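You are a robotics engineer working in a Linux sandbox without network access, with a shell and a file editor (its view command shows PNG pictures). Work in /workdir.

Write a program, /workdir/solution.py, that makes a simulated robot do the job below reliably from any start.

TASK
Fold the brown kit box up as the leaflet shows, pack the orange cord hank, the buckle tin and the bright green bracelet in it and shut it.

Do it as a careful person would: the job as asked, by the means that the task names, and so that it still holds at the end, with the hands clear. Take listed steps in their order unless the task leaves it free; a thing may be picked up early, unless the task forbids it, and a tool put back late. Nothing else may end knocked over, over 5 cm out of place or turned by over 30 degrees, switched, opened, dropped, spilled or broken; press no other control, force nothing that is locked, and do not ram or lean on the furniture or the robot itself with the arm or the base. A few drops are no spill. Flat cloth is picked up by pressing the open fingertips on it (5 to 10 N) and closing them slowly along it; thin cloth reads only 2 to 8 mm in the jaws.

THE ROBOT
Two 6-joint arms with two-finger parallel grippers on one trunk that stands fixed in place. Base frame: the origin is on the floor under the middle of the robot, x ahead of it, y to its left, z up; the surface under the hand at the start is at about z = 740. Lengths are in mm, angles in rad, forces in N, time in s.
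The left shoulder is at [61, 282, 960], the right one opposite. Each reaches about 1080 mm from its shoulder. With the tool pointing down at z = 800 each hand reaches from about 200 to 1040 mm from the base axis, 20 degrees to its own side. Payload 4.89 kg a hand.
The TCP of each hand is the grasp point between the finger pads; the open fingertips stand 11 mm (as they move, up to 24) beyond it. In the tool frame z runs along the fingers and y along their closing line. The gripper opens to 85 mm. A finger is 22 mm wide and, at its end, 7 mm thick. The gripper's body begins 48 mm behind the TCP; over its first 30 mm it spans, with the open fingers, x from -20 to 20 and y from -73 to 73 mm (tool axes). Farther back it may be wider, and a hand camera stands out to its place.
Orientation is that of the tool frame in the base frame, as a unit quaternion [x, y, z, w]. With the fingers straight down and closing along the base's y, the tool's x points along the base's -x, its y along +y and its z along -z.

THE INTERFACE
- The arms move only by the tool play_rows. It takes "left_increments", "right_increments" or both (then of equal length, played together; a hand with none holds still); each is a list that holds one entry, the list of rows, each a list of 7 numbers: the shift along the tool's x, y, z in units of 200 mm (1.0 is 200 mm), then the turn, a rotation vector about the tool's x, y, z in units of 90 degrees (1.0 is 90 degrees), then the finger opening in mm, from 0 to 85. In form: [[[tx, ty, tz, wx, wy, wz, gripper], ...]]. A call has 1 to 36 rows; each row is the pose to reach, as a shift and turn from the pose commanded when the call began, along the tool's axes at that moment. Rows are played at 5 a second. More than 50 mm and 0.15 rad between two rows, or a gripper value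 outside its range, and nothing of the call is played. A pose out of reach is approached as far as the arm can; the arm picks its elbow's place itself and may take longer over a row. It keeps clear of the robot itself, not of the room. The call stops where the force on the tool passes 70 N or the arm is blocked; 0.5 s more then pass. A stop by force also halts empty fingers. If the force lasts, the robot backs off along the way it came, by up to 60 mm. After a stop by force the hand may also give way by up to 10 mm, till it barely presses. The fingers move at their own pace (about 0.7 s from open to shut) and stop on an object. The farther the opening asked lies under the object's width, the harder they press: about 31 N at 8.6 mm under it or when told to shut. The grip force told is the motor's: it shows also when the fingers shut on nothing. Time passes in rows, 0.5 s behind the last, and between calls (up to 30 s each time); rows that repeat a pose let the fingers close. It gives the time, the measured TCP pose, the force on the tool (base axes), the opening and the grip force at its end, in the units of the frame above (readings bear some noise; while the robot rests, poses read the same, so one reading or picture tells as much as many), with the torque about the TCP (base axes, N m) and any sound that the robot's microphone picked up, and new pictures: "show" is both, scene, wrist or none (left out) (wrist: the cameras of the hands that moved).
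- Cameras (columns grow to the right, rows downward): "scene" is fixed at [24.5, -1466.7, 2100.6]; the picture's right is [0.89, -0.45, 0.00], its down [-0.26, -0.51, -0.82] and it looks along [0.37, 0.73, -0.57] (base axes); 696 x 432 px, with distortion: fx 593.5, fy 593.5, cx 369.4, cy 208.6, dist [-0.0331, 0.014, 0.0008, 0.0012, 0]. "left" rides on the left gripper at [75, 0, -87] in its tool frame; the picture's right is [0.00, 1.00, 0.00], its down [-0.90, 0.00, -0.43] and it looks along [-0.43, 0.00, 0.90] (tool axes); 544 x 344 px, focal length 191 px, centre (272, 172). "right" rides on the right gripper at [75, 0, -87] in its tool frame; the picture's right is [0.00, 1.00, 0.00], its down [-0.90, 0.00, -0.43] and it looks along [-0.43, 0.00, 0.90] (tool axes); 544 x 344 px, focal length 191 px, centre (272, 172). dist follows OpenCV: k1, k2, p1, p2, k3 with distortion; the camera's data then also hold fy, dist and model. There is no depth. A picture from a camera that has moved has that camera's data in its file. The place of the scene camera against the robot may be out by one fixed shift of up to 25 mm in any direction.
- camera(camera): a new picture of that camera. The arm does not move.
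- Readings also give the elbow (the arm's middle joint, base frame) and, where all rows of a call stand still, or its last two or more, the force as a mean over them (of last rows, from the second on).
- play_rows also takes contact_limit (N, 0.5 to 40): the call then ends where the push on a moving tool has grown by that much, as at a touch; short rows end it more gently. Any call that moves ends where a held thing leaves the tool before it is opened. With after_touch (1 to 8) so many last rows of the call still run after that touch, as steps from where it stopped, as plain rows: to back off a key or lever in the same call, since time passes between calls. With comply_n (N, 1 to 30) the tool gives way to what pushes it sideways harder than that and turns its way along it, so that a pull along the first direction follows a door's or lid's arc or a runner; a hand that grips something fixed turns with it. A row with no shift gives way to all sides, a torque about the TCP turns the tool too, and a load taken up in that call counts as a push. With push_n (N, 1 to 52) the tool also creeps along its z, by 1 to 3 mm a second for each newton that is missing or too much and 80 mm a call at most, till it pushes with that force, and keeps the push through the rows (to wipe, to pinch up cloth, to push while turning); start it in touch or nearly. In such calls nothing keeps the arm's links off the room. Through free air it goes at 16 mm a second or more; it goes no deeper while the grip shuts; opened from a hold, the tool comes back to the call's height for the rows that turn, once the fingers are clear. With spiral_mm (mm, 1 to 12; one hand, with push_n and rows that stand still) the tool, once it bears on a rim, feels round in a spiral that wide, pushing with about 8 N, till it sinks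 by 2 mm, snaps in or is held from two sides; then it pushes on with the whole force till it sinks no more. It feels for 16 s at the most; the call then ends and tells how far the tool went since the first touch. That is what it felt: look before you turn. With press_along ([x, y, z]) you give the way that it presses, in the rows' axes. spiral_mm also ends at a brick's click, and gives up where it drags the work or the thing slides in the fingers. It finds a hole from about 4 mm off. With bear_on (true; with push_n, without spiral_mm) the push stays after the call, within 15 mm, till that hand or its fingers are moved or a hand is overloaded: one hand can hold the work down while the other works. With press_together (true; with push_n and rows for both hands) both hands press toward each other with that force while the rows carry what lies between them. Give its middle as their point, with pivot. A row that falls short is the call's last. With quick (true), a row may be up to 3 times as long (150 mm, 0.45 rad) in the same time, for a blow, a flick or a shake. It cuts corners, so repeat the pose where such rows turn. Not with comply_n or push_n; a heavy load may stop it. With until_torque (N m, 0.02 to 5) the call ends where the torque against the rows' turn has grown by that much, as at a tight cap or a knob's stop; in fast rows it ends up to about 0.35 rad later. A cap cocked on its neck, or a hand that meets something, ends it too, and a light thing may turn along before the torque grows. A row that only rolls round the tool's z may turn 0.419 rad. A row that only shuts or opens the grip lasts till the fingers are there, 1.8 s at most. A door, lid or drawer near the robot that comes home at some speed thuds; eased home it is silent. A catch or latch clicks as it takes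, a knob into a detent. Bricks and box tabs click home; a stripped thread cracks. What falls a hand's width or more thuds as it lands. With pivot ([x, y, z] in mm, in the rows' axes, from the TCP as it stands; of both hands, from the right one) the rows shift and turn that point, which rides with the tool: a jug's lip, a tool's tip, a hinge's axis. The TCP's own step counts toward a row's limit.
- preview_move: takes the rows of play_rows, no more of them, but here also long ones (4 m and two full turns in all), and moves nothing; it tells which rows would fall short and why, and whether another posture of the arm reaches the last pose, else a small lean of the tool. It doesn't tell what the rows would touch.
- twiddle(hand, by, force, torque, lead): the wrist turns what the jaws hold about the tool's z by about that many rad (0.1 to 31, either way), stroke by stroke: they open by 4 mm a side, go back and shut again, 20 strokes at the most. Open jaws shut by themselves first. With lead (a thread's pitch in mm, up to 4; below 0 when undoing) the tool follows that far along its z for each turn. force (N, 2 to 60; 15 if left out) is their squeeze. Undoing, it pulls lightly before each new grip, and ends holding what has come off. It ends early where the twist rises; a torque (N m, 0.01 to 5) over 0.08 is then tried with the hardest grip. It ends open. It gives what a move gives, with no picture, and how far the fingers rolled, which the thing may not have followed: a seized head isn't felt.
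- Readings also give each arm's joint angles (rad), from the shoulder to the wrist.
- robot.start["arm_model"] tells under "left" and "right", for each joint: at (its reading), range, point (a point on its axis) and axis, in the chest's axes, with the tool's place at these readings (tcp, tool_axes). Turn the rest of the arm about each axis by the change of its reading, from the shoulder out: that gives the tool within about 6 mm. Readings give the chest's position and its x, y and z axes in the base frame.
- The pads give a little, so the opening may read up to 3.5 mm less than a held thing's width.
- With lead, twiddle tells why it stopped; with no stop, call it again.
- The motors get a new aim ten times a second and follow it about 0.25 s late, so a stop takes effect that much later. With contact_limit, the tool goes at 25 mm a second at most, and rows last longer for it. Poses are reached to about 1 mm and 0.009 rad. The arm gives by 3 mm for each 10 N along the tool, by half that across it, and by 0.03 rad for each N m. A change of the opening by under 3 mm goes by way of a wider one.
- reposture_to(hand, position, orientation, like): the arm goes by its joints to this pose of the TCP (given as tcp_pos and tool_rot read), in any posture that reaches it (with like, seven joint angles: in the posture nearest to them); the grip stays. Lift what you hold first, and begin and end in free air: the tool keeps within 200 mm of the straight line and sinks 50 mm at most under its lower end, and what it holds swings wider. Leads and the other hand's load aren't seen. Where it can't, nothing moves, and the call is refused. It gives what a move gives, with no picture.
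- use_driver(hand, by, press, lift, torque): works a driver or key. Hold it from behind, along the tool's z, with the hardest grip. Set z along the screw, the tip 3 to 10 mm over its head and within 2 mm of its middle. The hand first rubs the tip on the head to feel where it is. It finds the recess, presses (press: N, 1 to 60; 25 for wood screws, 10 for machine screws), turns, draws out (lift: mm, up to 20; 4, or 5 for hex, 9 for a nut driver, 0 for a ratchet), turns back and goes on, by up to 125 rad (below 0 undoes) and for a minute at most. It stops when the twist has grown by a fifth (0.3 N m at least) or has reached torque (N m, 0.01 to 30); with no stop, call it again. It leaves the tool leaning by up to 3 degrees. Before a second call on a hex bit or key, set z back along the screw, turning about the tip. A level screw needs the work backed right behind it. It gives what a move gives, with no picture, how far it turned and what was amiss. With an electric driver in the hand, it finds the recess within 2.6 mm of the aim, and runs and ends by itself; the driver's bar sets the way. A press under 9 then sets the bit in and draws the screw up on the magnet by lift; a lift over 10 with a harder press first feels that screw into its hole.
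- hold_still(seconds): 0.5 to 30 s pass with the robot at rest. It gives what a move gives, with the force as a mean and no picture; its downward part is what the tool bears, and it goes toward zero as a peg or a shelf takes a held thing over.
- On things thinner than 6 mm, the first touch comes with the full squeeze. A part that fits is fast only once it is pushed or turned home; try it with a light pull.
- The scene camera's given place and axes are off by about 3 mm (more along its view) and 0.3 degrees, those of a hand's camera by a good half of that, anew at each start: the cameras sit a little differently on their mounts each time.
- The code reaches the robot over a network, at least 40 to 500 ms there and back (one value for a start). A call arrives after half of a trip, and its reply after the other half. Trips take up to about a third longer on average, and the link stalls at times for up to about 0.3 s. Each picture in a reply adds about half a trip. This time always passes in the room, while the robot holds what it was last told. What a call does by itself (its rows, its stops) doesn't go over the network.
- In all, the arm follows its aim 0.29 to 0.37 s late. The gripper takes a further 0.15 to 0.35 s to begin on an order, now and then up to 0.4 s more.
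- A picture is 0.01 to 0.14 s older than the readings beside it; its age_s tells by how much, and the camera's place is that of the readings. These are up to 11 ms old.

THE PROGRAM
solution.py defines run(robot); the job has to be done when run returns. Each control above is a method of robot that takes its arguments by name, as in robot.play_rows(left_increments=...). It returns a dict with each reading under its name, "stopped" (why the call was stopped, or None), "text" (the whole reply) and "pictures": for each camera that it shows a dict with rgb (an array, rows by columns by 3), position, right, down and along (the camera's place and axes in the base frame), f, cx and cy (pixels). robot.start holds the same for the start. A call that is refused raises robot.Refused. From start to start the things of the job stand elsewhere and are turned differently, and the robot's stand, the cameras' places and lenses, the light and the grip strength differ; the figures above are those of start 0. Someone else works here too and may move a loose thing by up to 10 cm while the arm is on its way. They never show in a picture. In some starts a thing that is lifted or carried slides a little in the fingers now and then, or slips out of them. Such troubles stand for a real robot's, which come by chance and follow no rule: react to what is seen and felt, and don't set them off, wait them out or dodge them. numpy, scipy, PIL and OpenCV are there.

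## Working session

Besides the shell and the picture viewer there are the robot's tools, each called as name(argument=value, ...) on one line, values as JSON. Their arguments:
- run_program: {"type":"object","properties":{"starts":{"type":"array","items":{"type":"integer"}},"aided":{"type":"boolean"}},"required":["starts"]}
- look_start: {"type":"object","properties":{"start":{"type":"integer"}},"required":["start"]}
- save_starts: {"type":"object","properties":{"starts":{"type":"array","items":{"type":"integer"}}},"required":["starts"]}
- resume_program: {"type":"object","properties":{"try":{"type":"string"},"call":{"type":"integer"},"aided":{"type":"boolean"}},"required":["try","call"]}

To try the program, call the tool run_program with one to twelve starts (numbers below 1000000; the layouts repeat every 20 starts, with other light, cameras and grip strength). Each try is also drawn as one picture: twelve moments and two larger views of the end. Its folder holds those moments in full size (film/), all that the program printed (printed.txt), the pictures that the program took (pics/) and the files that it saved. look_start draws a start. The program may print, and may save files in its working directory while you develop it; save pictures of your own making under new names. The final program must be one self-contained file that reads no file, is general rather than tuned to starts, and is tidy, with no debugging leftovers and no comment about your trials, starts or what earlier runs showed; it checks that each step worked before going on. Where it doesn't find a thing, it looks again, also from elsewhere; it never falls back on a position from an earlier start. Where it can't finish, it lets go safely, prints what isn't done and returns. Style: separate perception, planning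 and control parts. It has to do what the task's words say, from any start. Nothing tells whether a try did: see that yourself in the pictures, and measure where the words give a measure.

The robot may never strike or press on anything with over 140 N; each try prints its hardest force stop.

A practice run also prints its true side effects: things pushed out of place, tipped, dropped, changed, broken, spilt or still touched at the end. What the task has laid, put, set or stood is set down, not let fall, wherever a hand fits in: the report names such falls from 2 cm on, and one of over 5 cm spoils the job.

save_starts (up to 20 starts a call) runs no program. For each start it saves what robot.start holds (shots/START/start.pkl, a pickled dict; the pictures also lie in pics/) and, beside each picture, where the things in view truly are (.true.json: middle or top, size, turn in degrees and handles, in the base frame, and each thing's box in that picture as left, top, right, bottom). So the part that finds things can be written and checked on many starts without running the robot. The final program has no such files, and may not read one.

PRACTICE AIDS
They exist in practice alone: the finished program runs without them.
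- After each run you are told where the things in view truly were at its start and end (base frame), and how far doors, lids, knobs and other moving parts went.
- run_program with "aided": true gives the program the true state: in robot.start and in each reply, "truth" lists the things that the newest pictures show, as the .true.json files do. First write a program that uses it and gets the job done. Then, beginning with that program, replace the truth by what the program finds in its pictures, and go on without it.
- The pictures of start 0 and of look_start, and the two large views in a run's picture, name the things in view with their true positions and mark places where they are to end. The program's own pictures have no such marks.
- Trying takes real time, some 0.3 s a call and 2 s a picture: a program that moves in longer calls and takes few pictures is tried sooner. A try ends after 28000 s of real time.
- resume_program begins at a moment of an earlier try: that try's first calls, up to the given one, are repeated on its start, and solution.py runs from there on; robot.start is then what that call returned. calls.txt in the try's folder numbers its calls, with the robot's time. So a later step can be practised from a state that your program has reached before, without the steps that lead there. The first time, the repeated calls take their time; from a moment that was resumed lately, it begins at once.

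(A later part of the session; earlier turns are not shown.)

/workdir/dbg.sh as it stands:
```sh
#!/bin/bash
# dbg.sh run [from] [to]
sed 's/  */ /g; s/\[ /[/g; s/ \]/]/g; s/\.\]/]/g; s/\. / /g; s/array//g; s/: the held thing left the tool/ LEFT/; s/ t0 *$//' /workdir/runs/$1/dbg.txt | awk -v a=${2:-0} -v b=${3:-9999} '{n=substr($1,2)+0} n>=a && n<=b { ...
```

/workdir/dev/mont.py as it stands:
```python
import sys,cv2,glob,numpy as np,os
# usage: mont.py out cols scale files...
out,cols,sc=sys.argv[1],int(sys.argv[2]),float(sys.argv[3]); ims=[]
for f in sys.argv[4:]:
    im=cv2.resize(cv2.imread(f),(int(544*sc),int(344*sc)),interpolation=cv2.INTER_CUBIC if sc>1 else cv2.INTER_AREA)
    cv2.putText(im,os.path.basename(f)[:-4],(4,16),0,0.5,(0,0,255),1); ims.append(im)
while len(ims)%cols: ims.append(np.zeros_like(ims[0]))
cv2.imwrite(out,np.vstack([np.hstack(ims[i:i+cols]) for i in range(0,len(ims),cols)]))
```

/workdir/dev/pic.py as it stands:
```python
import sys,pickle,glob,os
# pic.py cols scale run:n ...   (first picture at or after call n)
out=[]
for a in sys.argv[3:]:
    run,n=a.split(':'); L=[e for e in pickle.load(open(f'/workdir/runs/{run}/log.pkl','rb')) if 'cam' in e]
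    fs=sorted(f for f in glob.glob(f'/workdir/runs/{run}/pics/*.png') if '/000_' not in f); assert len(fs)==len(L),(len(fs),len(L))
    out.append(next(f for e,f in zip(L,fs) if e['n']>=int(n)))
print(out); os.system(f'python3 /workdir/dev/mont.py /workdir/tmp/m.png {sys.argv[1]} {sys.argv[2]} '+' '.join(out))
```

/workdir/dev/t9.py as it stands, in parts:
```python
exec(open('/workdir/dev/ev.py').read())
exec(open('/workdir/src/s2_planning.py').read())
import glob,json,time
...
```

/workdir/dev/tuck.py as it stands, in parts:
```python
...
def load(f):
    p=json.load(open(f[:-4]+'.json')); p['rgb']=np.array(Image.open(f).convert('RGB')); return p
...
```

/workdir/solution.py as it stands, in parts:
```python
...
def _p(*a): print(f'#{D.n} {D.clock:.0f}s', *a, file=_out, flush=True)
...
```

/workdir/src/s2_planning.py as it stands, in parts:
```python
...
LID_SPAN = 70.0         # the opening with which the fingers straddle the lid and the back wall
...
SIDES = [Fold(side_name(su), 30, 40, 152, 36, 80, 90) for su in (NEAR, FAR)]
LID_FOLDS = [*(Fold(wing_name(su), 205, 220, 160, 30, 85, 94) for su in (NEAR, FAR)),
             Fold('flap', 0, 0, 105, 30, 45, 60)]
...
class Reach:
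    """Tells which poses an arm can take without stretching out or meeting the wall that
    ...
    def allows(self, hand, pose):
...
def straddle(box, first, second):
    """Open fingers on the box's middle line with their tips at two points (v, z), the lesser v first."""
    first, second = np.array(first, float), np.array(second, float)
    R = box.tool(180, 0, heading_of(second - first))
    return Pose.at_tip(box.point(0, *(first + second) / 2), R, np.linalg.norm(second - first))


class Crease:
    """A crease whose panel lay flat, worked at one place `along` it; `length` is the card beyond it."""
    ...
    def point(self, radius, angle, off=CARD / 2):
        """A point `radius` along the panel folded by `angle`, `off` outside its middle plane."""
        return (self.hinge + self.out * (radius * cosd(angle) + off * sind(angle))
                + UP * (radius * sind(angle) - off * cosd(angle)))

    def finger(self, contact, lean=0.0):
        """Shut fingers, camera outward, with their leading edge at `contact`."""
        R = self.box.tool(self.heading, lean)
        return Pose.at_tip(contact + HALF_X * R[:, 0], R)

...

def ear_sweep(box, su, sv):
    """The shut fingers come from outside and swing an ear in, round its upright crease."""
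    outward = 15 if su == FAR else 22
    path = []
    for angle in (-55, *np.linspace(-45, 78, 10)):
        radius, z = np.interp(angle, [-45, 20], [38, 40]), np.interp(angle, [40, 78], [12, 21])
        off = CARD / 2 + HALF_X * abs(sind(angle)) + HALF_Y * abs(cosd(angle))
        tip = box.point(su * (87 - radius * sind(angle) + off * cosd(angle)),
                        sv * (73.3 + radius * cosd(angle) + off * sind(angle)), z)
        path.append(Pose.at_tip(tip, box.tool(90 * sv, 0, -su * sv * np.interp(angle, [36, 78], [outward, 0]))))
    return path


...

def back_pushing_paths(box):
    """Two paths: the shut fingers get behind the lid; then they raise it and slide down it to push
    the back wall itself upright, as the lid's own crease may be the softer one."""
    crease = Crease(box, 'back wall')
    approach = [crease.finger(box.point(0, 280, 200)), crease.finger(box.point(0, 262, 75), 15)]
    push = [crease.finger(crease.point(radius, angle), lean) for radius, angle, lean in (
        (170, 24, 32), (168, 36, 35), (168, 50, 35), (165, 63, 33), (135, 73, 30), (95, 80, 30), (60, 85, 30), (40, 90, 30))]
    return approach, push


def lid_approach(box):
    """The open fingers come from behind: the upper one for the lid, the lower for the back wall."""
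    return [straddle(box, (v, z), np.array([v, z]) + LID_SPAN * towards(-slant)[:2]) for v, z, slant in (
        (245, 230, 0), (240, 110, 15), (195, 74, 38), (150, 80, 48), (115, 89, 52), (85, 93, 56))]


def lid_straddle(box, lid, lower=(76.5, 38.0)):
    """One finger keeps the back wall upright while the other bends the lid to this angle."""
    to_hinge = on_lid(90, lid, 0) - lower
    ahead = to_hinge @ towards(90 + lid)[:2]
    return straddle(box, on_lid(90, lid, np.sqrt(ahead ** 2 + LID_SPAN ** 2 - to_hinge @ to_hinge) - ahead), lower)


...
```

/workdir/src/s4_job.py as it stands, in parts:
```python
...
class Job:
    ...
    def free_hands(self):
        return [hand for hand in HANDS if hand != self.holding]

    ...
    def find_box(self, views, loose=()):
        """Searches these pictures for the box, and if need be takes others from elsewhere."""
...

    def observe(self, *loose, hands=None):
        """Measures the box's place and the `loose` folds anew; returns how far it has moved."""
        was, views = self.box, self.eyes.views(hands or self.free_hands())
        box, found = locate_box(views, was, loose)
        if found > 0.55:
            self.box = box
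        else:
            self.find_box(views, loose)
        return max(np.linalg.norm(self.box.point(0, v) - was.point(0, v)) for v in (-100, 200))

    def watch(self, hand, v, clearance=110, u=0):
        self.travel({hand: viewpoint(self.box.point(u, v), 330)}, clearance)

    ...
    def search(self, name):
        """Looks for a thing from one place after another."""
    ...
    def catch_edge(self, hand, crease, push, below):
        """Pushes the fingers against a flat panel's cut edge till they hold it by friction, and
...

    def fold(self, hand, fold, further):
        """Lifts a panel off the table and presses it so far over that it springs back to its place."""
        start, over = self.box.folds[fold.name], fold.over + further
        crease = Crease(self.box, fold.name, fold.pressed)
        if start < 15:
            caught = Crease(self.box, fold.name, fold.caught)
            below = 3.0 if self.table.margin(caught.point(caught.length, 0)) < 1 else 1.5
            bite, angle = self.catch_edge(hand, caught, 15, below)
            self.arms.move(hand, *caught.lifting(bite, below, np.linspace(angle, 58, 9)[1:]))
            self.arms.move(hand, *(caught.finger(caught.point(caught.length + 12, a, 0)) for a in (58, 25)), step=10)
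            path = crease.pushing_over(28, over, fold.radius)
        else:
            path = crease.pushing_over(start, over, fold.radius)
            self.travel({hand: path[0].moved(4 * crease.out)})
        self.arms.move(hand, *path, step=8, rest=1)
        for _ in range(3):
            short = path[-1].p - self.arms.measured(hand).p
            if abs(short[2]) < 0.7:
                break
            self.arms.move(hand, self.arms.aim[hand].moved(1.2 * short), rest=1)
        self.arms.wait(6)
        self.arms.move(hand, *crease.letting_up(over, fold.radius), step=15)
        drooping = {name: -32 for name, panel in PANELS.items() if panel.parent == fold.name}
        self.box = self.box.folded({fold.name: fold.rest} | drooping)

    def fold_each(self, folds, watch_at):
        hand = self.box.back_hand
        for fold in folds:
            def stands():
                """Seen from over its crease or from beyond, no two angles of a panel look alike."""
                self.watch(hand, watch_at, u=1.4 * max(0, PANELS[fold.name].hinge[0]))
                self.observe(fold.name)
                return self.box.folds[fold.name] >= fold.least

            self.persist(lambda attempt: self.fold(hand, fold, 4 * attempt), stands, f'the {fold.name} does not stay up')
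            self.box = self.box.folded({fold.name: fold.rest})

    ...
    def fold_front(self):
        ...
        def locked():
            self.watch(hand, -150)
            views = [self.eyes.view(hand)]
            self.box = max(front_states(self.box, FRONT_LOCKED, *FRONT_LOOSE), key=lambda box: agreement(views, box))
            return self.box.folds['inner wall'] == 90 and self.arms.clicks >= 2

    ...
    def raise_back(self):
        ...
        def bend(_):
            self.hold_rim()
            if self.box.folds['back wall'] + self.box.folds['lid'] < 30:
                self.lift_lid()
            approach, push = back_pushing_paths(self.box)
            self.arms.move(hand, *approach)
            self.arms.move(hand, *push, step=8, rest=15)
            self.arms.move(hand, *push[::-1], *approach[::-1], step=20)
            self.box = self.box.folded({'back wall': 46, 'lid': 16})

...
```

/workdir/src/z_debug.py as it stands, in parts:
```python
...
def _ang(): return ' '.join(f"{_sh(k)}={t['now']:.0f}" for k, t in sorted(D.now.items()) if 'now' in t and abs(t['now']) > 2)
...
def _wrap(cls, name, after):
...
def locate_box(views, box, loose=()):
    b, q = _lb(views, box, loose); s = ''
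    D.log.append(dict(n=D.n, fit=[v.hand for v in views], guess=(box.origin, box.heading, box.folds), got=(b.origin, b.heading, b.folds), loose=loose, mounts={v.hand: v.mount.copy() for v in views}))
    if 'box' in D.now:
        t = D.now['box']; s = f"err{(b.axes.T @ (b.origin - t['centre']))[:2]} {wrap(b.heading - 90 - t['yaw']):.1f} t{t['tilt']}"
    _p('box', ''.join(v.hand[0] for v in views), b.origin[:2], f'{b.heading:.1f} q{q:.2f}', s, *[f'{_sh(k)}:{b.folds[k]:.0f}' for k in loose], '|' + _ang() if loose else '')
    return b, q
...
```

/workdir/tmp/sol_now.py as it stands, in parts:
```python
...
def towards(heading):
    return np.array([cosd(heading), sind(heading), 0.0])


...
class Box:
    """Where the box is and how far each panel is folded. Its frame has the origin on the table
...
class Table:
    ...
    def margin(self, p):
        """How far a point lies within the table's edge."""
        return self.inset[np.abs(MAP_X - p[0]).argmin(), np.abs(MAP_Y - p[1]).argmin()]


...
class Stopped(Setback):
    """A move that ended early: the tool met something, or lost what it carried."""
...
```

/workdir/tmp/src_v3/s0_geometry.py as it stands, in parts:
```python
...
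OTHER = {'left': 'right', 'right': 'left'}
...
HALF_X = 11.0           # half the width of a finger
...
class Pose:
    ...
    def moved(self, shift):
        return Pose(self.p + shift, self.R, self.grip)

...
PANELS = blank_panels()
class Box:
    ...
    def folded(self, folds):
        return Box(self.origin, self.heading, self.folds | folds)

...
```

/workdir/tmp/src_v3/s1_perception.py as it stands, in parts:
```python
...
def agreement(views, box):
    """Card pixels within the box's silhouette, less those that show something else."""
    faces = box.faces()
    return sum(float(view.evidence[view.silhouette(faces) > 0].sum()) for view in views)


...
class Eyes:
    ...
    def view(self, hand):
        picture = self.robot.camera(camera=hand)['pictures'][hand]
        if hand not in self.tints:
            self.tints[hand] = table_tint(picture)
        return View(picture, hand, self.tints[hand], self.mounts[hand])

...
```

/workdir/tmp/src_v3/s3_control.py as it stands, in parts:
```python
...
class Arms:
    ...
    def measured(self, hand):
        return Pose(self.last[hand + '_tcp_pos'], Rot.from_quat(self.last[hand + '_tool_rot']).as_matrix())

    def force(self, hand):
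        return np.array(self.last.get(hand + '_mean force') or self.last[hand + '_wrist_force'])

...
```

```bash
cd /workdir && echo == 108; ./dbg.sh 071_start108 55 | cut -c1-150; for s in 124 123; do echo == $s; ./dbg.sh 071_start$s 170 | grep -E " -- |>>|!!|bw:" | cut -d' ' -f3- | cut -c1-100; done; echo == 120; ./dbg.sh 071_start120 185 | cut -c1-130
```

```text
== 108
#56  box lr [681.5 -2.4] 89.9 q0.85 err[-0.5 -3.4] -0.1
#67  box lrlrlr [683.1 -0.3] 90.1 q0.57 err[1.1 -1.3] 0.1
#67  calib [681.6 -0.5 739.7] 89.80 [-1 -0.8 2.5 0.5 -1.4 1.1] [1.4 0.4 -0.1 -1.3 1.6 1.1]
#72  box lr [681.3 -0.2] 89.7 q0.99 err[-0.7 -1.2] -0.3
#77  box l [681.4 0] 89.8 q0.99 err[-0.6 -1] -0.2
#91  box l [682 -0.3] 89.5 q0.98 err[-1 -0.3] -0.5 t0 ns:93 |lbe=-33 lfe=-33 ls=92
#106  box l [708.1 -2.9] 97.9 q0.22 err[27.4 -6.7] 7.9 t0 fs:70 |lbe=-33 lfe=-33 ls=92 rs=3
#106  box l [688.2 -0.7] 92.3 q0.43 err[8.2 -1] 2.3 t0 fs:45 |lbe=-33 lfe=-33 ls=92 rs=3
#110  box l [679.5 -0.6] 90.2 q0.89 err[-0.5 -0.6] 0.2 t0 fs:59 |lbe=-33 lfe=-33 ls=92 rs=3
#121  box l [706.2 -3.2] 97.4 q0.23 err[24.6 -6.4] 7.4 t0 fs:70 |lbe=-33 lfe=-33 ls=92 rs=3
#121  box l [685.1 -0.8] 91.5 q0.55 err[4.1 -0.9] 1.5 t0 fs:40 |lbe=-33 lfe=-33 ls=92 rs=3
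#128  box l [707.2 -3.5] 97.7 q0.22 err[25.5 -7] 7.7 t0 fs:70 |lbe=-33 lfe=-33 ls=92 rs=3
#128  box l [687.3 -1.2] 92.1 q0.45 err[6.2 -1.5] 2.1 t0 fs:44 |lbe=-33 lfe=-33 ls=92 rs=3
#132  box l [680 -0.7] 90.3 q0.89 err[-1 -0.6] 0.3 t0 fs:60 |lbe=-33 lfe=-33 ls=92 rs=3
#134  end lfe=-33 cpu 12
== 124
-- 16.0 B[68 203] f[1 0] w2.6 F[-66 56] f[-2 30] | lid=30 lf=38 box[1.1 4.5] t2
-- 8.0 B[223 93] f[-1 0] w0.1 F[-66 56] f[-0 30] | bw=29 lid=13 lf=62 box[1.1 2.5] t1
-- 8.2 B[162 143] f[1 -0] w0.1 F[-67 56] f[-1 30] | bw=48 lid=18 lf=62 box[1.1 3.5] t1
-- 8.4 B[104 91] f[2 1] w0.1 F[-66 56] f[-1 29] | bw=69 lid=23 lf=62 box[1.1 2.5] t1
-- 8.6 B[87 43] f[3 13] w0.1 F[-66 56] f[-1 29] | bw=91 lid=14 box[1.1 1.5]
-- 10 B[291 200] f[0 -1] w0.1 F[-67 55] f[-2 27] | bw=43 lid=13 lf=62 box[1.1 1.5]
box lr [676.4 2.5] 90.5 q0.90 err[-0.6 0.5] -0.5 t0 bw:43 lid:14 |bw=43 fw=90 iw=89 lbe=94 llw=94 ls
>> row 4 (left hand) LEFT
== 123
-- 16.0 F[-68 54] f[-3 30] B[67 199] f[1 0] w3.1 | lid=46 lf=34 box[3 6.2] t4
-- 8.0 F[-67 54] f[-1 29] B[222 93] f[-1 0] w0.1 | bw=24 lid=22 lf=61 box[3 3.2] t1
-- 8.2 F[-68 54] f[-3 30] B[161 141] f[1 0] w0.1 | bw=38 lid=32 lf=61 box[3 4.2] t2
-- 8.4 F[-68 52] f[-3 25] B[104 89] f[1 1] w0.1 | bw=58 lid=44 lf=61 box[3 1.2]
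-- 8.6 F[-69 52] f[-4 23] B[89 43] f[6 20] w0.1 | bw=91 lid=25 lf=61 box[3 1.2]
-- 10 F[-69 52] f[-5 24] B[290 200] f[-1 1] w0.1 | bw=45 lid=24 lf=61 box[3 1.2]
box lr [688.3 -2.1] -90.1 q0.93 err[0.3 0.1] -0.1 t0 bw:48 lid:21 |bw=45 fw=90 iw=90 lbe=94 llw=94 l
>> row 4 (right hand) LEFT
== 120
#188  box lr [676.8 -4] 89.4 q0.88 err[-1.2 0] -0.6
#192  box l [677.8 -4.2] 89.6 q0.95 err[-0.2 -0.2] -0.4
#200  -- 16.0 B[68 201] f[1 1] w3.3 F[-67 56] f[-1 28] | lid=19 lf=41 box[0.2 2.4] t1
#205  -- 8.0 B[223 93] f[-0 -0] w0.0 F[-66 56] f[-1 29] | bw=35 lid=8 lf=58 box[0.2 2.4]
#207  -- 8.2 B[162 142] f[1 -1] w0.0 F[-67 56] f[-1 28] | bw=54 lid=11 lf=58 box[0.2 2.4] t1
#209  -- 8.4 B[105 89] f[1 0] w0.0 F[-66 56] f[-1 28] | bw=72 lid=13 lf=58 box[0.2 2.4]
#211  -- 8.6 B[88 43] f[3 14] w0.0 F[-66 56] f[0 27] | bw=88 lid=8 lf=58 box[0.2 1.4]
#213  -- 10 B[291 201] f[1 0] w0.0 F[-66 56] f[-0 28] | bw=42 lid=8 lf=58 box[0.2 2.4]
#216  box lr [677.8 -4] 89.3 q0.90 err[-0.2 -0] 0.3 t0 bw:41 lid:9 |bw=42 fw=89 iw=88 lbe=93 llw=94 ls=90 lid=8 rbe=98 rlw=95 rs=9
#220  thing hank l [888.2 453.7] err[-0.8 0.7] z750 tilt0 -0
#223  picked hank left [129 -10 0 0] w 28.7
#232  thing hank l [880.7 420.1] err[-1.3 1.1] z750 tilt0 -0
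#234  thing hank l [880.8 420] err[-1.2 1] z750 tilt0 -0
#237  picked hank left [129 0 0 0] w 28.8
#238  box r [676.5 -4.1] 88.9 q0.97 err[-0.5 0.8] -0.1
#248  thing hank l [670.2 44.3] err[1.2 0.3] z753 tilt0 1
#251  box lr [676.9 -4.8] 89.3 q0.99 err[-0.1 0.2] 0.3
#255  box lr [676.6 -5.5] 89.2 q0.86 err[-0.4 -0.5] 0.2
#259  box l [676.9 -5.5] 89.3 q0.95 err[-0.1 -0.5] 0.3 t1
#281  box lr [674.4 -134.2] 89.1 q0.95 err[-0.6 0.8] 0.1
#286  box lr [674.6 -134.3] 89.1 q0.80 err[-0.4 0.7] 0.1
#290  box l [675.3 -134.7] 89.0 q0.92 err[-0.7 0.3] -0.0
#303  >> row 4 (left hand) LEFT
#317  end fw=89 iw=88 llw=94 ls=90 lid=94 lf=86 wt=91 cpu 14
```

```bash
cd /workdir && sed -n 76,107p runs/071_start108/calls.txt | awk '{printf "%s:%s:%s ", $1,$2,substr($4,1,1)}'; echo; python3 dev/pic.py 2 1.5 071_start108:91 071_start108:106 071_start108:108 071_start108:110
```

```text
76:143.5:p 77:143.9:c 78:148.1:p 79:149.6:p 80:153.1:p 81:155.9:p 82:158.4:p 83:160.8:p 84:166.6:p 85:167.9:p 86:169.3:p 87:176.1:h 88:179.4:p 89:182.0:p 90:183.2:p 91:183.5:c 92:190.5:p 93:191.7:p 94:195.2:p 95:197.0:p 96:199.8:p 97:203.2:p 98:205.4:p 99:211.1:p 100:212.5:p 101:213.9:p 102:220.7:h 103:223.9:p 104:230.0:p 105:231.2:p 106:231.5:c 107:236.2:p 
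['/workdir/runs/071_start108/pics/116_left.png', '/workdir/runs/071_start108/pics/134_left.png', '/workdir/runs/071_start108/pics/138_left.png', '/workdir/runs/071_start108/pics/152_left.png']
```

View /workdir/tmp/m.png

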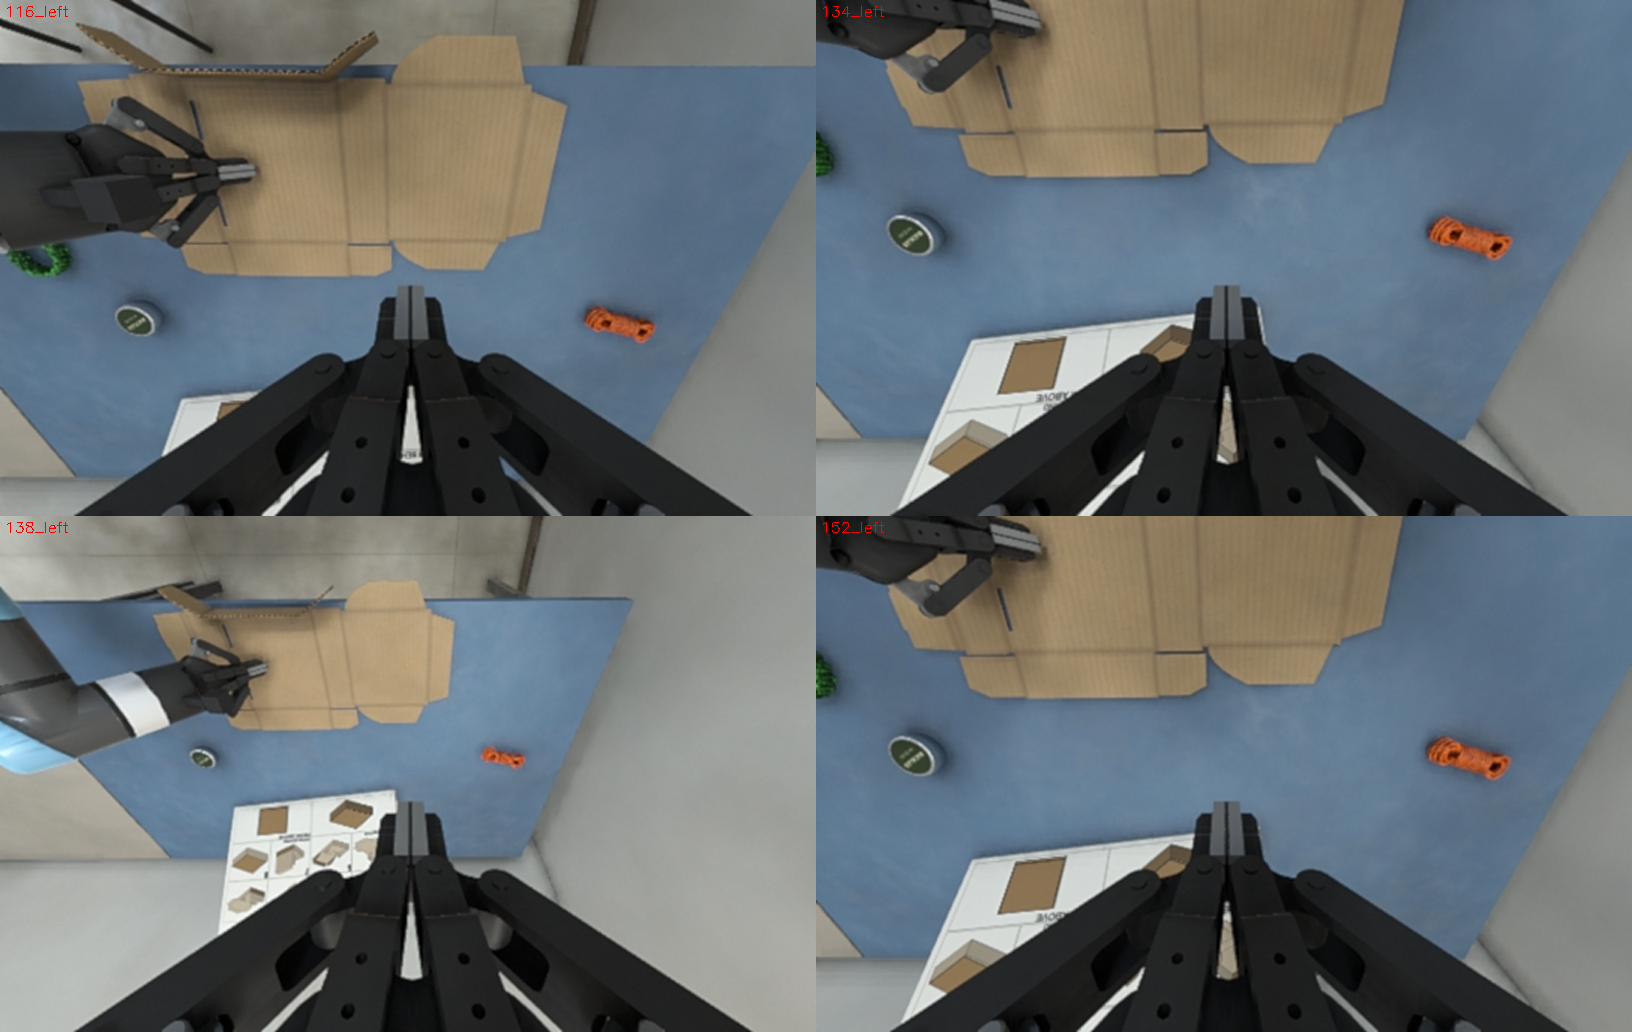

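```bash
cd /workdir && python3 - <<'P'
import re,glob,collections
least={'ns':80,'fs':80,'nw':85,'fw':85,'flap':45}; n=collections.Counter()
for f in sorted(glob.glob('runs/0[4-7]*/dbg.txt')):
    for l in open(f):
        m=re.search(r' (ns|fs|nw|fw|flap):(-?\d+)',l.split('|')[0])
        if m:
            n[m.group(1)]+=1
            if int(m.group(2))<least[m.group(1)] and '071_start108' not in f: print(f.split('/')[1], re.sub(r'\s+',' ',l)[:150])
        if '!! fold' in l: print(f.split('/')[1], l.strip())
print(n)
P
cat dev/replay.py 2>/dev/null | head -30; ls dev
```

```text
054_start39 #89 203s box l [692.3 -0.4] 89.0 q0.70 err[ 0.3 -0.4] 0.0 t0 fs:57 |lbe=-25 lfe=-25 ls=90 rs=2 
054_start39 #96 231s box l [692.2 -0.4] 89.0 q0.71 err[ 0.2 -0.3] -0.0 t0 fs:57 |lbe=-25 lfe=-25 ls=90 rs=2 
054_start39 #105 261s box l [692.3 -0.4] 89.0 q0.70 err[ 0.3 -0.4] -0.0 t0 fs:58 |lbe=-25 lfe=-25 ls=90 rs=3 
057_start51 #113 230s !! fold_ear stopped in row 14 (left hand): the force on the tool passed its limit at 70 N (the readings are from after the stop); the commanded pose is now the measured one
057_start51 #146 306s !! fold_ear stopped in row 9 (left hand): the force on the tool passed its limit at 70 N (the readings are from after the stop); the commanded pose is now the measured one
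057_start51 #153 315s !! fold_ear the ear did not give way
057_start51 #159 324s !! fold_ear the ear did not give way
066_start2 #122 250s !! fold_ear the ear did not give way
Counter({'fs': 109, 'ns': 100, 'nw': 91, 'fw': 91, 'flap': 91})
clear.py
common.py
ctl.py
dbg.py
dry.py
dryall.sh
e1.py
e10.py
e11.py
e12.py
e13.py
e14.py
e15.py
e2.py
e3.py
e4.py
e5.py
e6.py
e7.py
e8.py
e9.py
ev.py
kin.py
lib0.py
mk.sh
mont.py
moved.py
o.sh
out.sh
outs.sh
ov.py
pic.py
plan.py
show.py
stats.py
t1.py
t10.py
t2.py
t3.py
t4.py
t5.py
t6.py
t7.py
t8.py
t9.py
tmpl.py
tuck.py
tuck2.py
tuck3.py
```

```bash
cd /workdir && python3 - <<'P'
p='src/s2_planning.py'; s=open(p).read()
old='def ear_sweep(box, su, sv):'
new='''def panel_states(box, fold):
    """The box as it may be found after folding this panel; ears spring outward on a raised side."""
    ears = [name for name, panel in PANELS.items() if panel.parent == fold.name]
    return [box.folded({fold.name: angle} | dict.fromkeys(ears, -32 if angle > 50 else 0))
            for angle in np.linspace(0, fold.rest, 7)]


'''+old
s=s.replace(old,new); open(p,'w').write(s)
p='src/s4_job.py'; s=open(p).read()
old=s[s.index('    def observe'):s.index('    def watch')]
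new='''    def observe(self, *loose, hands=None, states=()):
        """Measures the box's place and the `loose` folds anew, starting from whichever of `states`
        looks most like it. Returns how far it has moved."""
        was, views = self.box, self.eyes.views(hands or self.free_hands())
        self.box = max(states, key=lambda box: agreement(views, box), default=was)
        box, found = locate_box(views, self.box, loose)
        if found > 0.55:
            self.box = box
        else:
            self.find_box(views, loose)
        return max(np.linalg.norm(self.box.point(0, v) - was.point(0, v)) for v in (-100, 200))

'''
s=s.replace(old,new)
old='''        drooping = {name: -32 for name, panel in PANELS.items() if panel.parent == fold.name}
        self.box = self.box.folded({fold.name: fold.rest} | drooping)
'''
assert old in s; s=s.replace(old,'')
s=s.replace("                self.observe(fold.name)\n","                self.observe(fold.name, states=panel_states(self.box, fold))\n")
old='''            self.watch(hand, -150)
            views = [self.eyes.view(hand)]
            self.box = max(front_states'''
assert old in s
open(p,'w').write(s)
P
cat > src/x_catch.py <<'P'


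_ce = Job.catch_edge
def _catch(j, hand, crease, push, below):
    mv = j.arms.move; out = []
    def move(h, *path, **k):
        r = mv(h, *path, **k); m = j.arms.measured(h); c = m.tip - HALF_X * m.R[:, 0] - crease.point(crease.length, 0); f = j.arms.force(h)
        out.append(f'({c @ crease.out:.1f},{c[2] + 1.5:.1f}|{f @ crease.out:.0f},{f[2]:.0f})'); return r
    j.arms.move = move
    try: r = _ce(j, hand, crease, push, below)
    finally: del j.arms.move
    j.robot.camera(camera=OTHER[hand]); s = _ang()
    print(crease.heading, round(crease.length), *out, 'bite %.1f' % r[0], ' '.join(x for x in s.split() if x[:2] in ('ls', 'rs')))
    return r
Job.catch_edge = _catch
_steps = Job.steps
Job.steps = lambda j: _steps(j)[:4]
_wrap(Job, 'feel_table', lambda j, r: print('felt %.2f' % j.table_z))
P
./mk.sh x_catch.py
```

```text
1812 ../solution.py
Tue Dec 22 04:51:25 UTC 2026
```

run_program(starts=[108,39,124,127], aided=true)

```text
start 108: the program ran to its end; ended at 231 s after 106 calls; force stops 0; side effects: kit box is still touched; picture: runs/072_start108/film.png
truly, at the start (base frame, mm): brown kit box middle [780.0, 58.0, 741.0], turned 11.0 degrees; orange cord hank middle [885.0, 441.0, 750.0], turned 74.0 degrees; brown kit box inside top [779.0, 59.0, 743.0], turned 11.0 degrees; buckle tin middle [790.0, -182.0, 749.0], turned -62.0 degrees; bright green bracelet middle [781.0, -310.0, 749.0], turned -130.0 degrees; brown kit box left lid wing middle [645.0, 234.0, 741.0], turned to 0.0 degrees (shut 90.0, open 0.0); brown kit box left back ear middle [653.0, 135.0, 741.0], turned to 0.0 degrees (shut 90.0, open 0.0); brown kit box left front ear middle [691.0, -63.0, 741.0], turned to -0.0 degrees (shut 90.0, open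 0.0); brown kit box lid middle [743.0, 250.0, 741.0], turned to 0.0 degrees (shut 90.0, open 0.0); brown kit box lid flap middle [726.0, 338.0, 741.0], turned to 0.0 degrees (shut 90.0, open 0.0); brown kit box left side middle [672.0, 37.0, 741.0], turned to 0.0 degrees (shut 90.0, open 0.0); brown kit box back wall middle [761.0, 156.0, 741.0], turned to -0.0 degrees (shut 90.0, open 0.0); brown kit box inner wall middle [809.0, -93.0, 741.0], turned to 0.0 degrees (shut 90.0, open 0.0); brown kit box wall top middle [804.0, -67.0, 741.0], turned to -0.0 degrees (shut 90.0, open 0.0)
truly, at the end (base frame, mm): brown kit box middle [682.0, 0.0, 741.0], turned 0.0 degrees; orange cord hank middle [885.0, 441.0, 750.0], turned 74.0 degrees; brown kit box inside top [682.0, 2.0, 743.0], turned 0.0 degrees; buckle tin middle [861.0, -240.0, 749.0], turned -63.0 degrees; bright green bracelet middle [781.0, -310.0, 749.0], turned -130.0 degrees; brown kit box front wall middle [682.0, -100.0, 742.0], turned to 0.1 degrees (shut 90.0, open 0.0); brown kit box right side middle [767.0, 0.0, 765.0], turned to 92.9 degrees (shut 90.0, open 0.0); brown kit box left side middle [595.0, -1.0, 765.0], turned to 90.1 degrees (shut 90.0, open 0.0); brown kit box wall top middle [682.0, -127.0, 742.0], turned to 1.0 degrees (shut 90.0, open 0.0); brown kit box right front ear middle [785.0, -96.0, 766.0], turned to -36.4 degrees (shut 90.0, open 0.0); brown kit box inner wall middle [682.0, -154.0, 742.0], turned to -0.0 degrees (shut 90.0, open 0.0); brown kit box back wall middle [681.0, 100.0, 741.0], turned to 0.1 degrees (shut 90.0, open 0.0); brown kit box right back ear middle [782.0, 95.0, 766.0], turned to -36.4 degrees (shut 90.0, open 0.0); brown kit box left back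 ear middle [582.0, 96.0, 765.0], turned to -27.6 degrees (shut 90.0, open 0.0); brown kit box lid middle [681.0, 195.0, 742.0], turned to -0.1 degrees (shut 90.0, open 0.0); brown kit box right lid wing middle [780.0, 199.0, 742.0], turned to 0.4 degrees (shut 90.0, open 0.0)
truly, parts that move: brown kit box left lid wing turns from 90 (shut) to 0 (open) degrees: 0 at the start, 0 to 0.7 on the way, 0.6 at the end; brown kit box left back ear turns from 90 (shut) to 0 (open) degrees: 0 at the start, -53.7 to 0.1 on the way, -27.6 at the end; brown kit box left front ear turns from 90 (shut) to 0 (open) degrees: -0 at the start, -53.8 to 0.2 on the way, -27.6 at the end; brown kit box lid turns from 90 (shut) to 0 (open) degrees: 0 at the start, -0.1 to 0.2 on the way, -0.1 at the end; brown kit box lid flap turns from 90 (shut) to 0 (open) degrees: 0 at the start, 0 to 0.4 on the way, 0.4 at the end; brown kit box left side turns from 90 (shut) to 0 (open) degrees: 0 at the start, -0.5 to 153.2 on the way, 90.1 at the end; brown kit box back wall turns from 90 (shut) to 0 (open) degrees: -0 at the start, -0.3 to 0.2 on the way, 0.1 at the end; brown kit box inner wall turns from 90 (shut) to 0 (open) degrees: 0 at the start, 0 to 0 on the way, -0 at the end
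felt 739.75
felt 739.70
180 47 (-0.4,-2.1|12,3) (-0.6,-2.2|15,3) (-1.3,4.3|14,-1) bite 6.4 ls=8
0 47 (-0.7,1.7|11,2) (-1.6,1.6|15,1) (-2.3,8.4|12,-1) bite 7.0 ls=90 rs=8
The box is folded, packed and shut.

start 39: the program ran to its end; ended at 198 s after 93 calls; force stops 0; side effects: kit box is still touched; picture: runs/072_start39/film.png
truly, at the start (base frame, mm): brown kit box middle [801.0, 32.0, 741.0], turned -1.0 degrees; orange cord hank middle [799.0, 419.0, 750.0], turned 171.0 degrees; brown kit box inside top [801.0, 34.0, 743.0], turned -1.0 degrees; buckle tin middle [847.0, -226.0, 749.0], turned -56.0 degrees; bright green bracelet middle [955.0, -138.0, 749.0], turned 143.0 degrees; brown kit box left lid wing middle [704.0, 232.0, 741.0], turned to 0.0 degrees (shut 90.0, open 0.0); brown kit box left back ear middle [692.0, 134.0, 741.0], turned to 0.0 degrees (shut 90.0, open 0.0); brown kit box lid flap middle [805.0, 318.0, 741.0], turned to 0.0 degrees (shut 90.0, open 0.0); brown kit box lid middle [804.0, 228.0, 741.0], turned to 0.0 degrees (shut 90.0, open 0.0); brown kit box left front ear middle [690.0, -69.0, 741.0], turned to -0.0 degrees (shut 90.0, open 0.0); brown kit box inner wall middle [799.0, -121.0, 741.0], turned to 0.0 degrees (shut 90.0, open 0.0); brown kit box back wall middle [802.0, 133.0, 741.0], turned to -0.0 degrees (shut 90.0, open 0.0); brown kit box wall top middle [800.0, -95.0, 741.0], turned to -0.0 degrees (shut 90.0, open 0.0); brown kit box left side middle [691.0, 34.0, 741.0], turned to 0.0 degrees (shut 90.0, open 0.0); brown kit box front wall middle [800.0, -68.0, 741.0], turned to -0.0 degrees (shut 90.0, open 0.0)
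truly, at the end (base frame, mm): brown kit box middle [691.0, 1.0, 741.0], turned 1.0 degrees; orange cord hank middle [799.0, 419.0, 750.0], turned 171.0 degrees; brown kit box inside top [691.0, 3.0, 743.0], turned 1.0 degrees; buckle tin middle [847.0, -226.0, 749.0], turned -56.0 degrees; bright green bracelet middle [941.0, -279.0, 749.0], turned 143.0 degrees; brown kit box front wall middle [692.0, -99.0, 741.0], turned to 0.1 degrees (shut 90.0, open 0.0); brown kit box left side middle [605.0, 1.0, 765.0], turned to 91.1 degrees (shut 90.0, open 0.0); brown kit box right side middle [776.0, 2.0, 765.0], turned to 92.2 degrees (shut 90.0, open 0.0); brown kit box wall top middle [692.0, -126.0, 742.0], turned to 1.0 degrees (shut 90.0, open 0.0); brown kit box left front ear middle [591.0, -98.0, 765.0], turned to -30.3 degrees (shut 90.0, open 0.0); brown kit box right front ear middle [794.0, -95.0, 766.0], turned to -34.5 degrees (shut 90.0, open 0.0); brown kit box inner wall middle [692.0, -152.0, 742.0], turned to -0.0 degrees (shut 90.0, open 0.0); brown kit box back wall middle [690.0, 102.0, 741.0], turned to 0.1 degrees (shut 90.0, open 0.0); brown kit box left back ear middle [590.0, 96.0, 765.0], turned to -30.3 degrees (shut 90.0, open 0.0); brown kit box right back ear middle [790.0, 97.0, 765.0], turned to -34.5 degrees (shut 90.0, open 0.0); brown kit box lid middle [689.0, 197.0, 742.0], turned to -0.1 degrees (shut 90.0, open 0.0)
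truly, parts that move: brown kit box left lid wing turns from 90 (shut) to 0 (open) degrees: 0 at the start, 0 to 0.3 on the way, 0.3 at the end; brown kit box left back ear turns from 90 (shut) to 0 (open) degrees: 0 at the start, -57.8 to 0 on the way, -30.3 at the end; brown kit box lid flap turns from 90 (shut) to 0 (open) degrees: 0 at the start, 0 to 0.3 on the way, 0.3 at the end; brown kit box lid turns from 90 (shut) to 0 (open) degrees: 0 at the start, -0.1 to 0.2 on the way, -0.1 at the end; brown kit box left front ear turns from 90 (shut) to 0 (open) degrees: -0 at the start, -57.8 to 0.2 on the way, -30.3 at the end; brown kit box inner wall turns from 90 (shut) to 0 (open) degrees: 0 at the start, 0 to 0 on the way, -0 at the end; brown kit box back wall turns from 90 (shut) to 0 (open) degrees: -0 at the start, -0.3 to 0.2 on the way, 0.1 at the end; brown kit box wall top turns from 90 (shut) to 0 (open) degrees: -0 at the start, -0 to 1.2 on the way, 1 at the end
felt 739.64
felt 739.60
180 47 (-1.4,-1.8|14,0) (-2.1,5.3|10,-1) bite 5.4 ls=7
0 47 (-1.3,1.6|14,3) (-2.5,6.0|13,-1) bite 5.4 ls=91 rs=6
The box is folded, packed and shut.

start 124: the program ran to its end; ended at 211 s after 101 calls; force stops 0; side effects: kit box is still touched; picture: runs/072_start124/film.png
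truly, at the start (base frame, mm): brown kit box middle [810.0, -25.0, 741.0], turned 7.0 degrees; orange cord hank middle [893.0, 331.0, 750.0], turned -47.0 degrees; brown kit box inside top [809.0, -24.0, 743.0], turned 7.0 degrees; buckle tin middle [967.0, -237.0, 749.0], turned -52.0 degrees; bright green bracelet middle [784.0, -339.0, 749.0], turned -34.0 degrees; brown kit box left lid wing middle [686.0, 159.0, 741.0], turned to 0.0 degrees (shut 90.0, open 0.0); brown kit box left front ear middle [713.0, -141.0, 741.0], turned to -0.0 degrees (shut 90.0, open 0.0); brown kit box inner wall middle [829.0, -178.0, 741.0], turned to 0.0 degrees (shut 90.0, open 0.0); brown kit box left back ear middle [688.0, 60.0, 741.0], turned to 0.0 degrees (shut 90.0, open 0.0); brown kit box wall top middle [825.0, -152.0, 741.0], turned to -0.0 degrees (shut 90.0, open 0.0); brown kit box lid middle [785.0, 168.0, 741.0], turned to 0.0 degrees (shut 90.0, open 0.0); brown kit box front wall middle [822.0, -125.0, 741.0], turned to -0.0 degrees (shut 90.0, open 0.0); brown kit box lid flap middle [774.0, 258.0, 741.0], turned to 0.0 degrees (shut 90.0, open 0.0); brown kit box back wall middle [797.0, 74.0, 741.0], turned to -0.0 degrees (shut 90.0, open 0.0); brown kit box left side middle [700.0, -39.0, 741.0], turned to 0.0 degrees (shut 90.0, open 0.0); brown kit box right lid wing middle [884.0, 184.0, 741.0], turned to 0.0 degrees (shut 90.0, open 0.0)
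truly, at the end (base frame, mm): brown kit box middle [678.0, 1.0, 741.0], turned 1.0 degrees; orange cord hank middle [920.0, 359.0, 750.0], turned -48.0 degrees; brown kit box inside top [678.0, 3.0, 743.0], turned 1.0 degrees; buckle tin middle [967.0, -237.0, 749.0], turned -52.0 degrees; bright green bracelet middle [784.0, -339.0, 749.0], turned -34.0 degrees; brown kit box front wall middle [679.0, -99.0, 742.0], turned to 0.1 degrees (shut 90.0, open 0.0); brown kit box left side middle [592.0, 0.0, 765.0], turned to 91.0 degrees (shut 90.0, open 0.0); brown kit box right side middle [764.0, 2.0, 765.0], turned to 92.6 degrees (shut 90.0, open 0.0); brown kit box wall top middle [679.0, -126.0, 742.0], turned to 0.9 degrees (shut 90.0, open 0.0); brown kit box right front ear middle [782.0, -95.0, 766.0], turned to -36.3 degrees (shut 90.0, open 0.0); brown kit box inner wall middle [680.0, -152.0, 742.0], turned to -0.0 degrees (shut 90.0, open 0.0); brown kit box back wall middle [677.0, 101.0, 741.0], turned to 0.1 degrees (shut 90.0, open 0.0); brown kit box left back ear middle [578.0, 96.0, 765.0], turned to -30.1 degrees (shut 90.0, open 0.0); brown kit box right back ear middle [778.0, 97.0, 766.0], turned to -36.3 degrees (shut 90.0, open 0.0); brown kit box lid middle [676.0, 196.0, 742.0], turned to -0.1 degrees (shut 90.0, open 0.0); brown kit box right lid wing middle [776.0, 200.0, 742.0], turned to 0.3 degrees (shut 90.0, open 0.0)
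truly, parts that move: brown kit box left lid wing turns from 90 (shut) to 0 (open) degrees: 0 at the start, 0 to 1.3 on the way, 1.2 at the end; brown kit box left front ear turns from 90 (shut) to 0 (open) degrees: -0 at the start, -58 to 0.2 on the way, -30.1 at the end; brown kit box inner wall turns from 90 (shut) to 0 (open) degrees: 0 at the start, 0 to 0 on the way, -0 at the end; brown kit box left back ear turns from 90 (shut) to 0 (open) degrees: 0 at the start, -58 to 0.1 on the way, -30.1 at the end; brown kit box wall top turns from 90 (shut) to 0 (open) degrees: -0 at the start, -0 to 1 on the way, 0.9 at the end; brown kit box lid turns from 90 (shut) to 0 (open) degrees: 0 at the start, -0.1 to 0.2 on the way, -0.1 at the end; brown kit box front wall turns from 90 (shut) to 0 (open) degrees: -0 at the start, -0 to 0.1 on the way, 0.1 at the end; brown kit box lid flap turns from 90 (shut) to 0 (open) degrees: 0 at the start, 0 to 0.4 on the way, 0.4 at the end
felt 739.66
felt 739.53
felt 739.56
180 47 (-0.6,-1.4|10,2) (-0.8,-1.6|17,3) (-2.0,5.5|15,-1) bite 7.5 ls=8
0 47 (-1.1,1.7|14,2) (-2.3,8.1|11,-1) bite 5.4 ls=91 rs=8
The box is folded, packed and shut.

start 127: the program ran to its end; ended at 199 s after 88 calls; force stops 0; side effects: kit box is still touched; picture: runs/072_start127/film.png
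truly, at the start (base frame, mm): brown kit box middle [776.0, 257.0, 741.0], turned 165.0 degrees; orange cord hank middle [945.0, 510.0, 750.0], turned 93.0 degrees; brown kit box inside top [776.0, 255.0, 743.0], turned 165.0 degrees; buckle tin middle [746.0, -177.0, 749.0], turned 81.0 degrees; bright green bracelet middle [996.0, -236.0, 749.0], turned 101.0 degrees; brown kit box right front ear middle [698.0, 385.0, 741.0], turned to -0.0 degrees (shut 90.0, open 0.0); brown kit box right side middle [670.0, 286.0, 741.0], turned to -0.0 degrees (shut 90.0, open 0.0); brown kit box front wall middle [803.0, 353.0, 741.0], turned to -0.0 degrees (shut 90.0, open 0.0); brown kit box right back ear middle [644.0, 190.0, 741.0], turned to 0.0 degrees (shut 90.0, open 0.0); brown kit box wall top middle [810.0, 379.0, 741.0], turned to -0.0 degrees (shut 90.0, open 0.0); brown kit box inner wall middle [817.0, 405.0, 741.0], turned to 0.0 degrees (shut 90.0, open 0.0); brown kit box lid flap middle [700.0, -19.0, 741.0], turned to 0.0 degrees (shut 90.0, open 0.0); brown kit box back wall middle [750.0, 160.0, 741.0], turned to -0.0 degrees (shut 90.0, open 0.0); brown kit box right lid wing middle [627.0, 92.0, 741.0], turned to 0.0 degrees (shut 90.0, open 0.0); brown kit box left front ear middle [910.0, 326.0, 741.0], turned to -0.0 degrees (shut 90.0, open 0.0); brown kit box left side middle [882.0, 227.0, 741.0], turned to 0.0 degrees (shut 90.0, open 0.0)
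truly, at the end (base frame, mm): brown kit box middle [693.0, 1.0, 741.0], turned 180.0 degrees; brown kit box inside top [693.0, -1.0, 743.0], turned 180.0 degrees; buckle tin middle [777.0, -360.0, 749.0], turned 81.0 degrees; bright green bracelet middle [996.0, -236.0, 749.0], turned 101.0 degrees; brown kit box front wall middle [693.0, 101.0, 741.0], turned to 0.1 degrees (shut 90.0, open 0.0); brown kit box left side middle [779.0, 1.0, 765.0], turned to 91.2 degrees (shut 90.0, open 0.0); brown kit box right side middle [607.0, 1.0, 765.0], turned to 91.8 degrees (shut 90.0, open 0.0); brown kit box wall top middle [693.0, 128.0, 742.0], turned to 0.6 degrees (shut 90.0, open 0.0); brown kit box left front ear middle [794.0, 99.0, 765.0], turned to -30.5 degrees (shut 90.0, open 0.0); brown kit box right front ear middle [591.0, 99.0, 765.0], turned to -34.1 degrees (shut 90.0, open 0.0); brown kit box inner wall middle [693.0, 155.0, 742.0], turned to -0.0 degrees (shut 90.0, open 0.0); brown kit box back wall middle [693.0, -99.0, 741.0], turned to 0.1 degrees (shut 90.0, open 0.0); brown kit box left back ear middle [792.0, -95.0, 765.0], turned to -30.5 degrees (shut 90.0, open 0.0); brown kit box right back ear middle [592.0, -94.0, 765.0], turned to -34.1 degrees (shut 90.0, open 0.0); brown kit box lid middle [693.0, -194.0, 742.0], turned to -0.1 degrees (shut 90.0, open 0.0); brown kit box left lid wing middle [793.0, -197.0, 742.0], turned to 0.6 degrees (shut 90.0, open 0.0)
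truly, parts that move: brown kit box right front ear turns from 90 (shut) to 0 (open) degrees: -0 at the start, -64 to 0.2 on the way, -34.1 at the end; brown kit box right side turns from 90 (shut) to 0 (open) degrees: -0 at the start, -1.7 to 156.2 on the way, 91.8 at the end; brown kit box front wall turns from 90 (shut) to 0 (open) degrees: -0 at the start, -0.1 to 0.2 on the way, 0.1 at the end; brown kit box right back ear turns from 90 (shut) to 0 (open) degrees: 0 at the start, -63.9 to 0 on the way, -34.1 at the end; brown kit box wall top turns from 90 (shut) to 0 (open) degrees: -0 at the start, -0 to 0.6 on the way, 0.6 at the end; brown kit box inner wall turns from 90 (shut) to 0 (open) degrees: 0 at the start, 0 to 0 on the way, -0 at the end; brown kit box lid flap turns from 90 (shut) to 0 (open) degrees: 0 at the start, 0 to 0.7 on the way, 0.7 at the end; brown kit box back wall turns from 90 (shut) to 0 (open) degrees: -0 at the start, -0.3 to 0.2 on the way, 0.1 at the end
felt 739.70
felt 739.71
180 47 (0.5,-2.0|13,0) (-0.5,5.9|13,-1) bite 5.4 rs=8
0 47 (-1.6,1.7|11,3) (-2.6,1.9|14,3) (-3.9,8.0|13,-1) bite 7.0 ls=8 rs=92
The box is folded, packed and shut.
```

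```bash
cd /workdir && python3 - <<'P'
p='src/s2_planning.py'; s=open(p).read()
old=s[s.index('def back_pushing_paths'):s.index('def lid_straddle')]
new='''def back_pushing_paths(box):
    """Two paths: the shut fingers get behind the lid; then they raise it and slide down it, so as to
    push the back wall upright even where the lid's own crease is the softer one."""
    crease = Crease(box, 'back wall')
    approach = [crease.finger(box.point(0, 280, 200)), crease.finger(box.point(0, 262, 75), 15)]
    push = [crease.finger(crease.point(radius, angle), lean) for radius, angle, lean in (
        (170, 24, 32), (168, 36, 35), (168, 50, 35), (165, 63, 33), (135, 73, 30), (95, 81, 30), (60, 93, 30))]
    return approach, push


def lid_approach(box):
    """The open fingers come from behind. The upper one follows the lid's end round its arc, since
    a push along the lid would move the box, and slides down it; the lower is for the back wall."""
    return [straddle(box, (v, z), np.array([v, z]) + LID_SPAN * towards(-slant)[:2]) for v, z, slant in (
        (260, 230, 0), (245, 105, 15), (210, 100, 33), (184, 130, 38), (151, 148, 42), (116, 130, 48), (85, 93, 56))]


'''
s=s.replace(old,new); open(p,'w').write(s)
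p='src/s4_job.py'; s=open(p).read()
old=s[s.index('    def fold(self'):s.index("            self.arms.move(hand, *caught.lifting")]
new='''    def fold(self, hand, fold, attempt):
        """Lifts a panel off the table and presses it so far over that it springs back to its place.
        Each new attempt takes its edge lower and more firmly, and presses it farther."""
        start, over = self.box.folds[fold.name], fold.over + 4 * attempt
        crease = Crease(self.box, fold.name, fold.pressed)
        if start < 15:
            caught = Crease(self.box, fold.name, fold.caught)
            below = (3.0 if self.table.margin(caught.point(caught.length, 0)) < 1 else 1.5) + 0.6 * attempt
            bite, angle = self.catch_edge(hand, caught, 15 + 1.5 * attempt, below)
'''
s=s.replace(old,new)
s=s.replace("self.fold(hand, fold, 4 * attempt), stands, f'the {fold.name} does not stay up')","self.fold(hand, fold, attempt), stands, f'the {fold.name} does not stay up', tries=4)")
s=s.replace("{'back wall': 46, 'lid': 16}","{'back wall': 44, 'lid': 16}")
open(p,'w').write(s)
P
./mk.sh final >/dev/null; cp solution.py tmp/sol_now.py; cat > dev/wall.py <<'P'
import sys,pickle; sys.path.insert(0,'/workdir/tmp')
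import sol_now as S
from sol_now import *
st=pickle.load(open('/workdir/shots/0/start.pkl','rb'))
class T: left_end=9999
r=Reach(st,T); ch=r.chain; last={}
def chain(h,a): o=ch(h,a); last['o']=o; return o
r.chain=chain
box=Box([678,0,740],90)
def ys(path): return [round(last['o'][2][4,1]) if r.allows('left',p) else None for p in path]
old=[straddle(box,(v,z),np.array([v,z])+70*towards(-s)[:2]) for v,z,s in ((245,230,0),(240,110,15),(195,74,38),(150,80,48),(115,89,52),(85,93,56))]
print(ys(old)); print(ys(lid_approach(box))); print(ys(sum(back_pushing_paths(box),[])))
P
python3 dev/wall.py
cat > src/x_miss.py <<'P'


_fold = Job.fold
_ALL = [f.name for f in SIDES + LID_FOLDS]
def _f(j, hand, fold, attempt):
    if attempt: return _fold(j, hand, fold, attempt)
    mode = (_ALL.index(fold.name) + int(j.robot.start['truth'][0]['centre'][0])) % 4
    _p('-- inject', fold.name, mode)
    if mode == 3: return _fold(j, hand, fold._replace(over=fold.over - 35), 0)
    mv = j.arms.move
    def move(h, *path, **k):
        if (mode == 0 and len(path) == 8 and not k) or (mode == 1 and k.get('step') == 8):
            if mode == 0: mv(h, j.arms.aim[h].moved(j.arms.aim[h].R[:, 0] * 15))
            raise Stopped('injected')
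        if mode == 2 and len(path) == 8 and not k:
            mv(h, *path[:3]); mv(h, j.arms.aim[h].moved(j.arms.aim[h].R[:, 0] * 20)); raise Stopped('injected')
        return mv(h, *path, **k)
    j.arms.move = move
    try: _fold(j, hand, fold, attempt)
    finally: del j.arms.move
Job.fold = _f
_steps = Job.steps
Job.steps = lambda j: _steps(j)[:9] + _steps(j)[12:13]
P
./mk.sh x_miss.py
```

```text
[408, 458, 491, 478, 458, 440]
[420, 462, 490, 482, 466, 450, 440]
[417, 459, 492, 486, 464, 430, 391, 370, 355]
1819 ../solution.py
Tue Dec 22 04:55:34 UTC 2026
```

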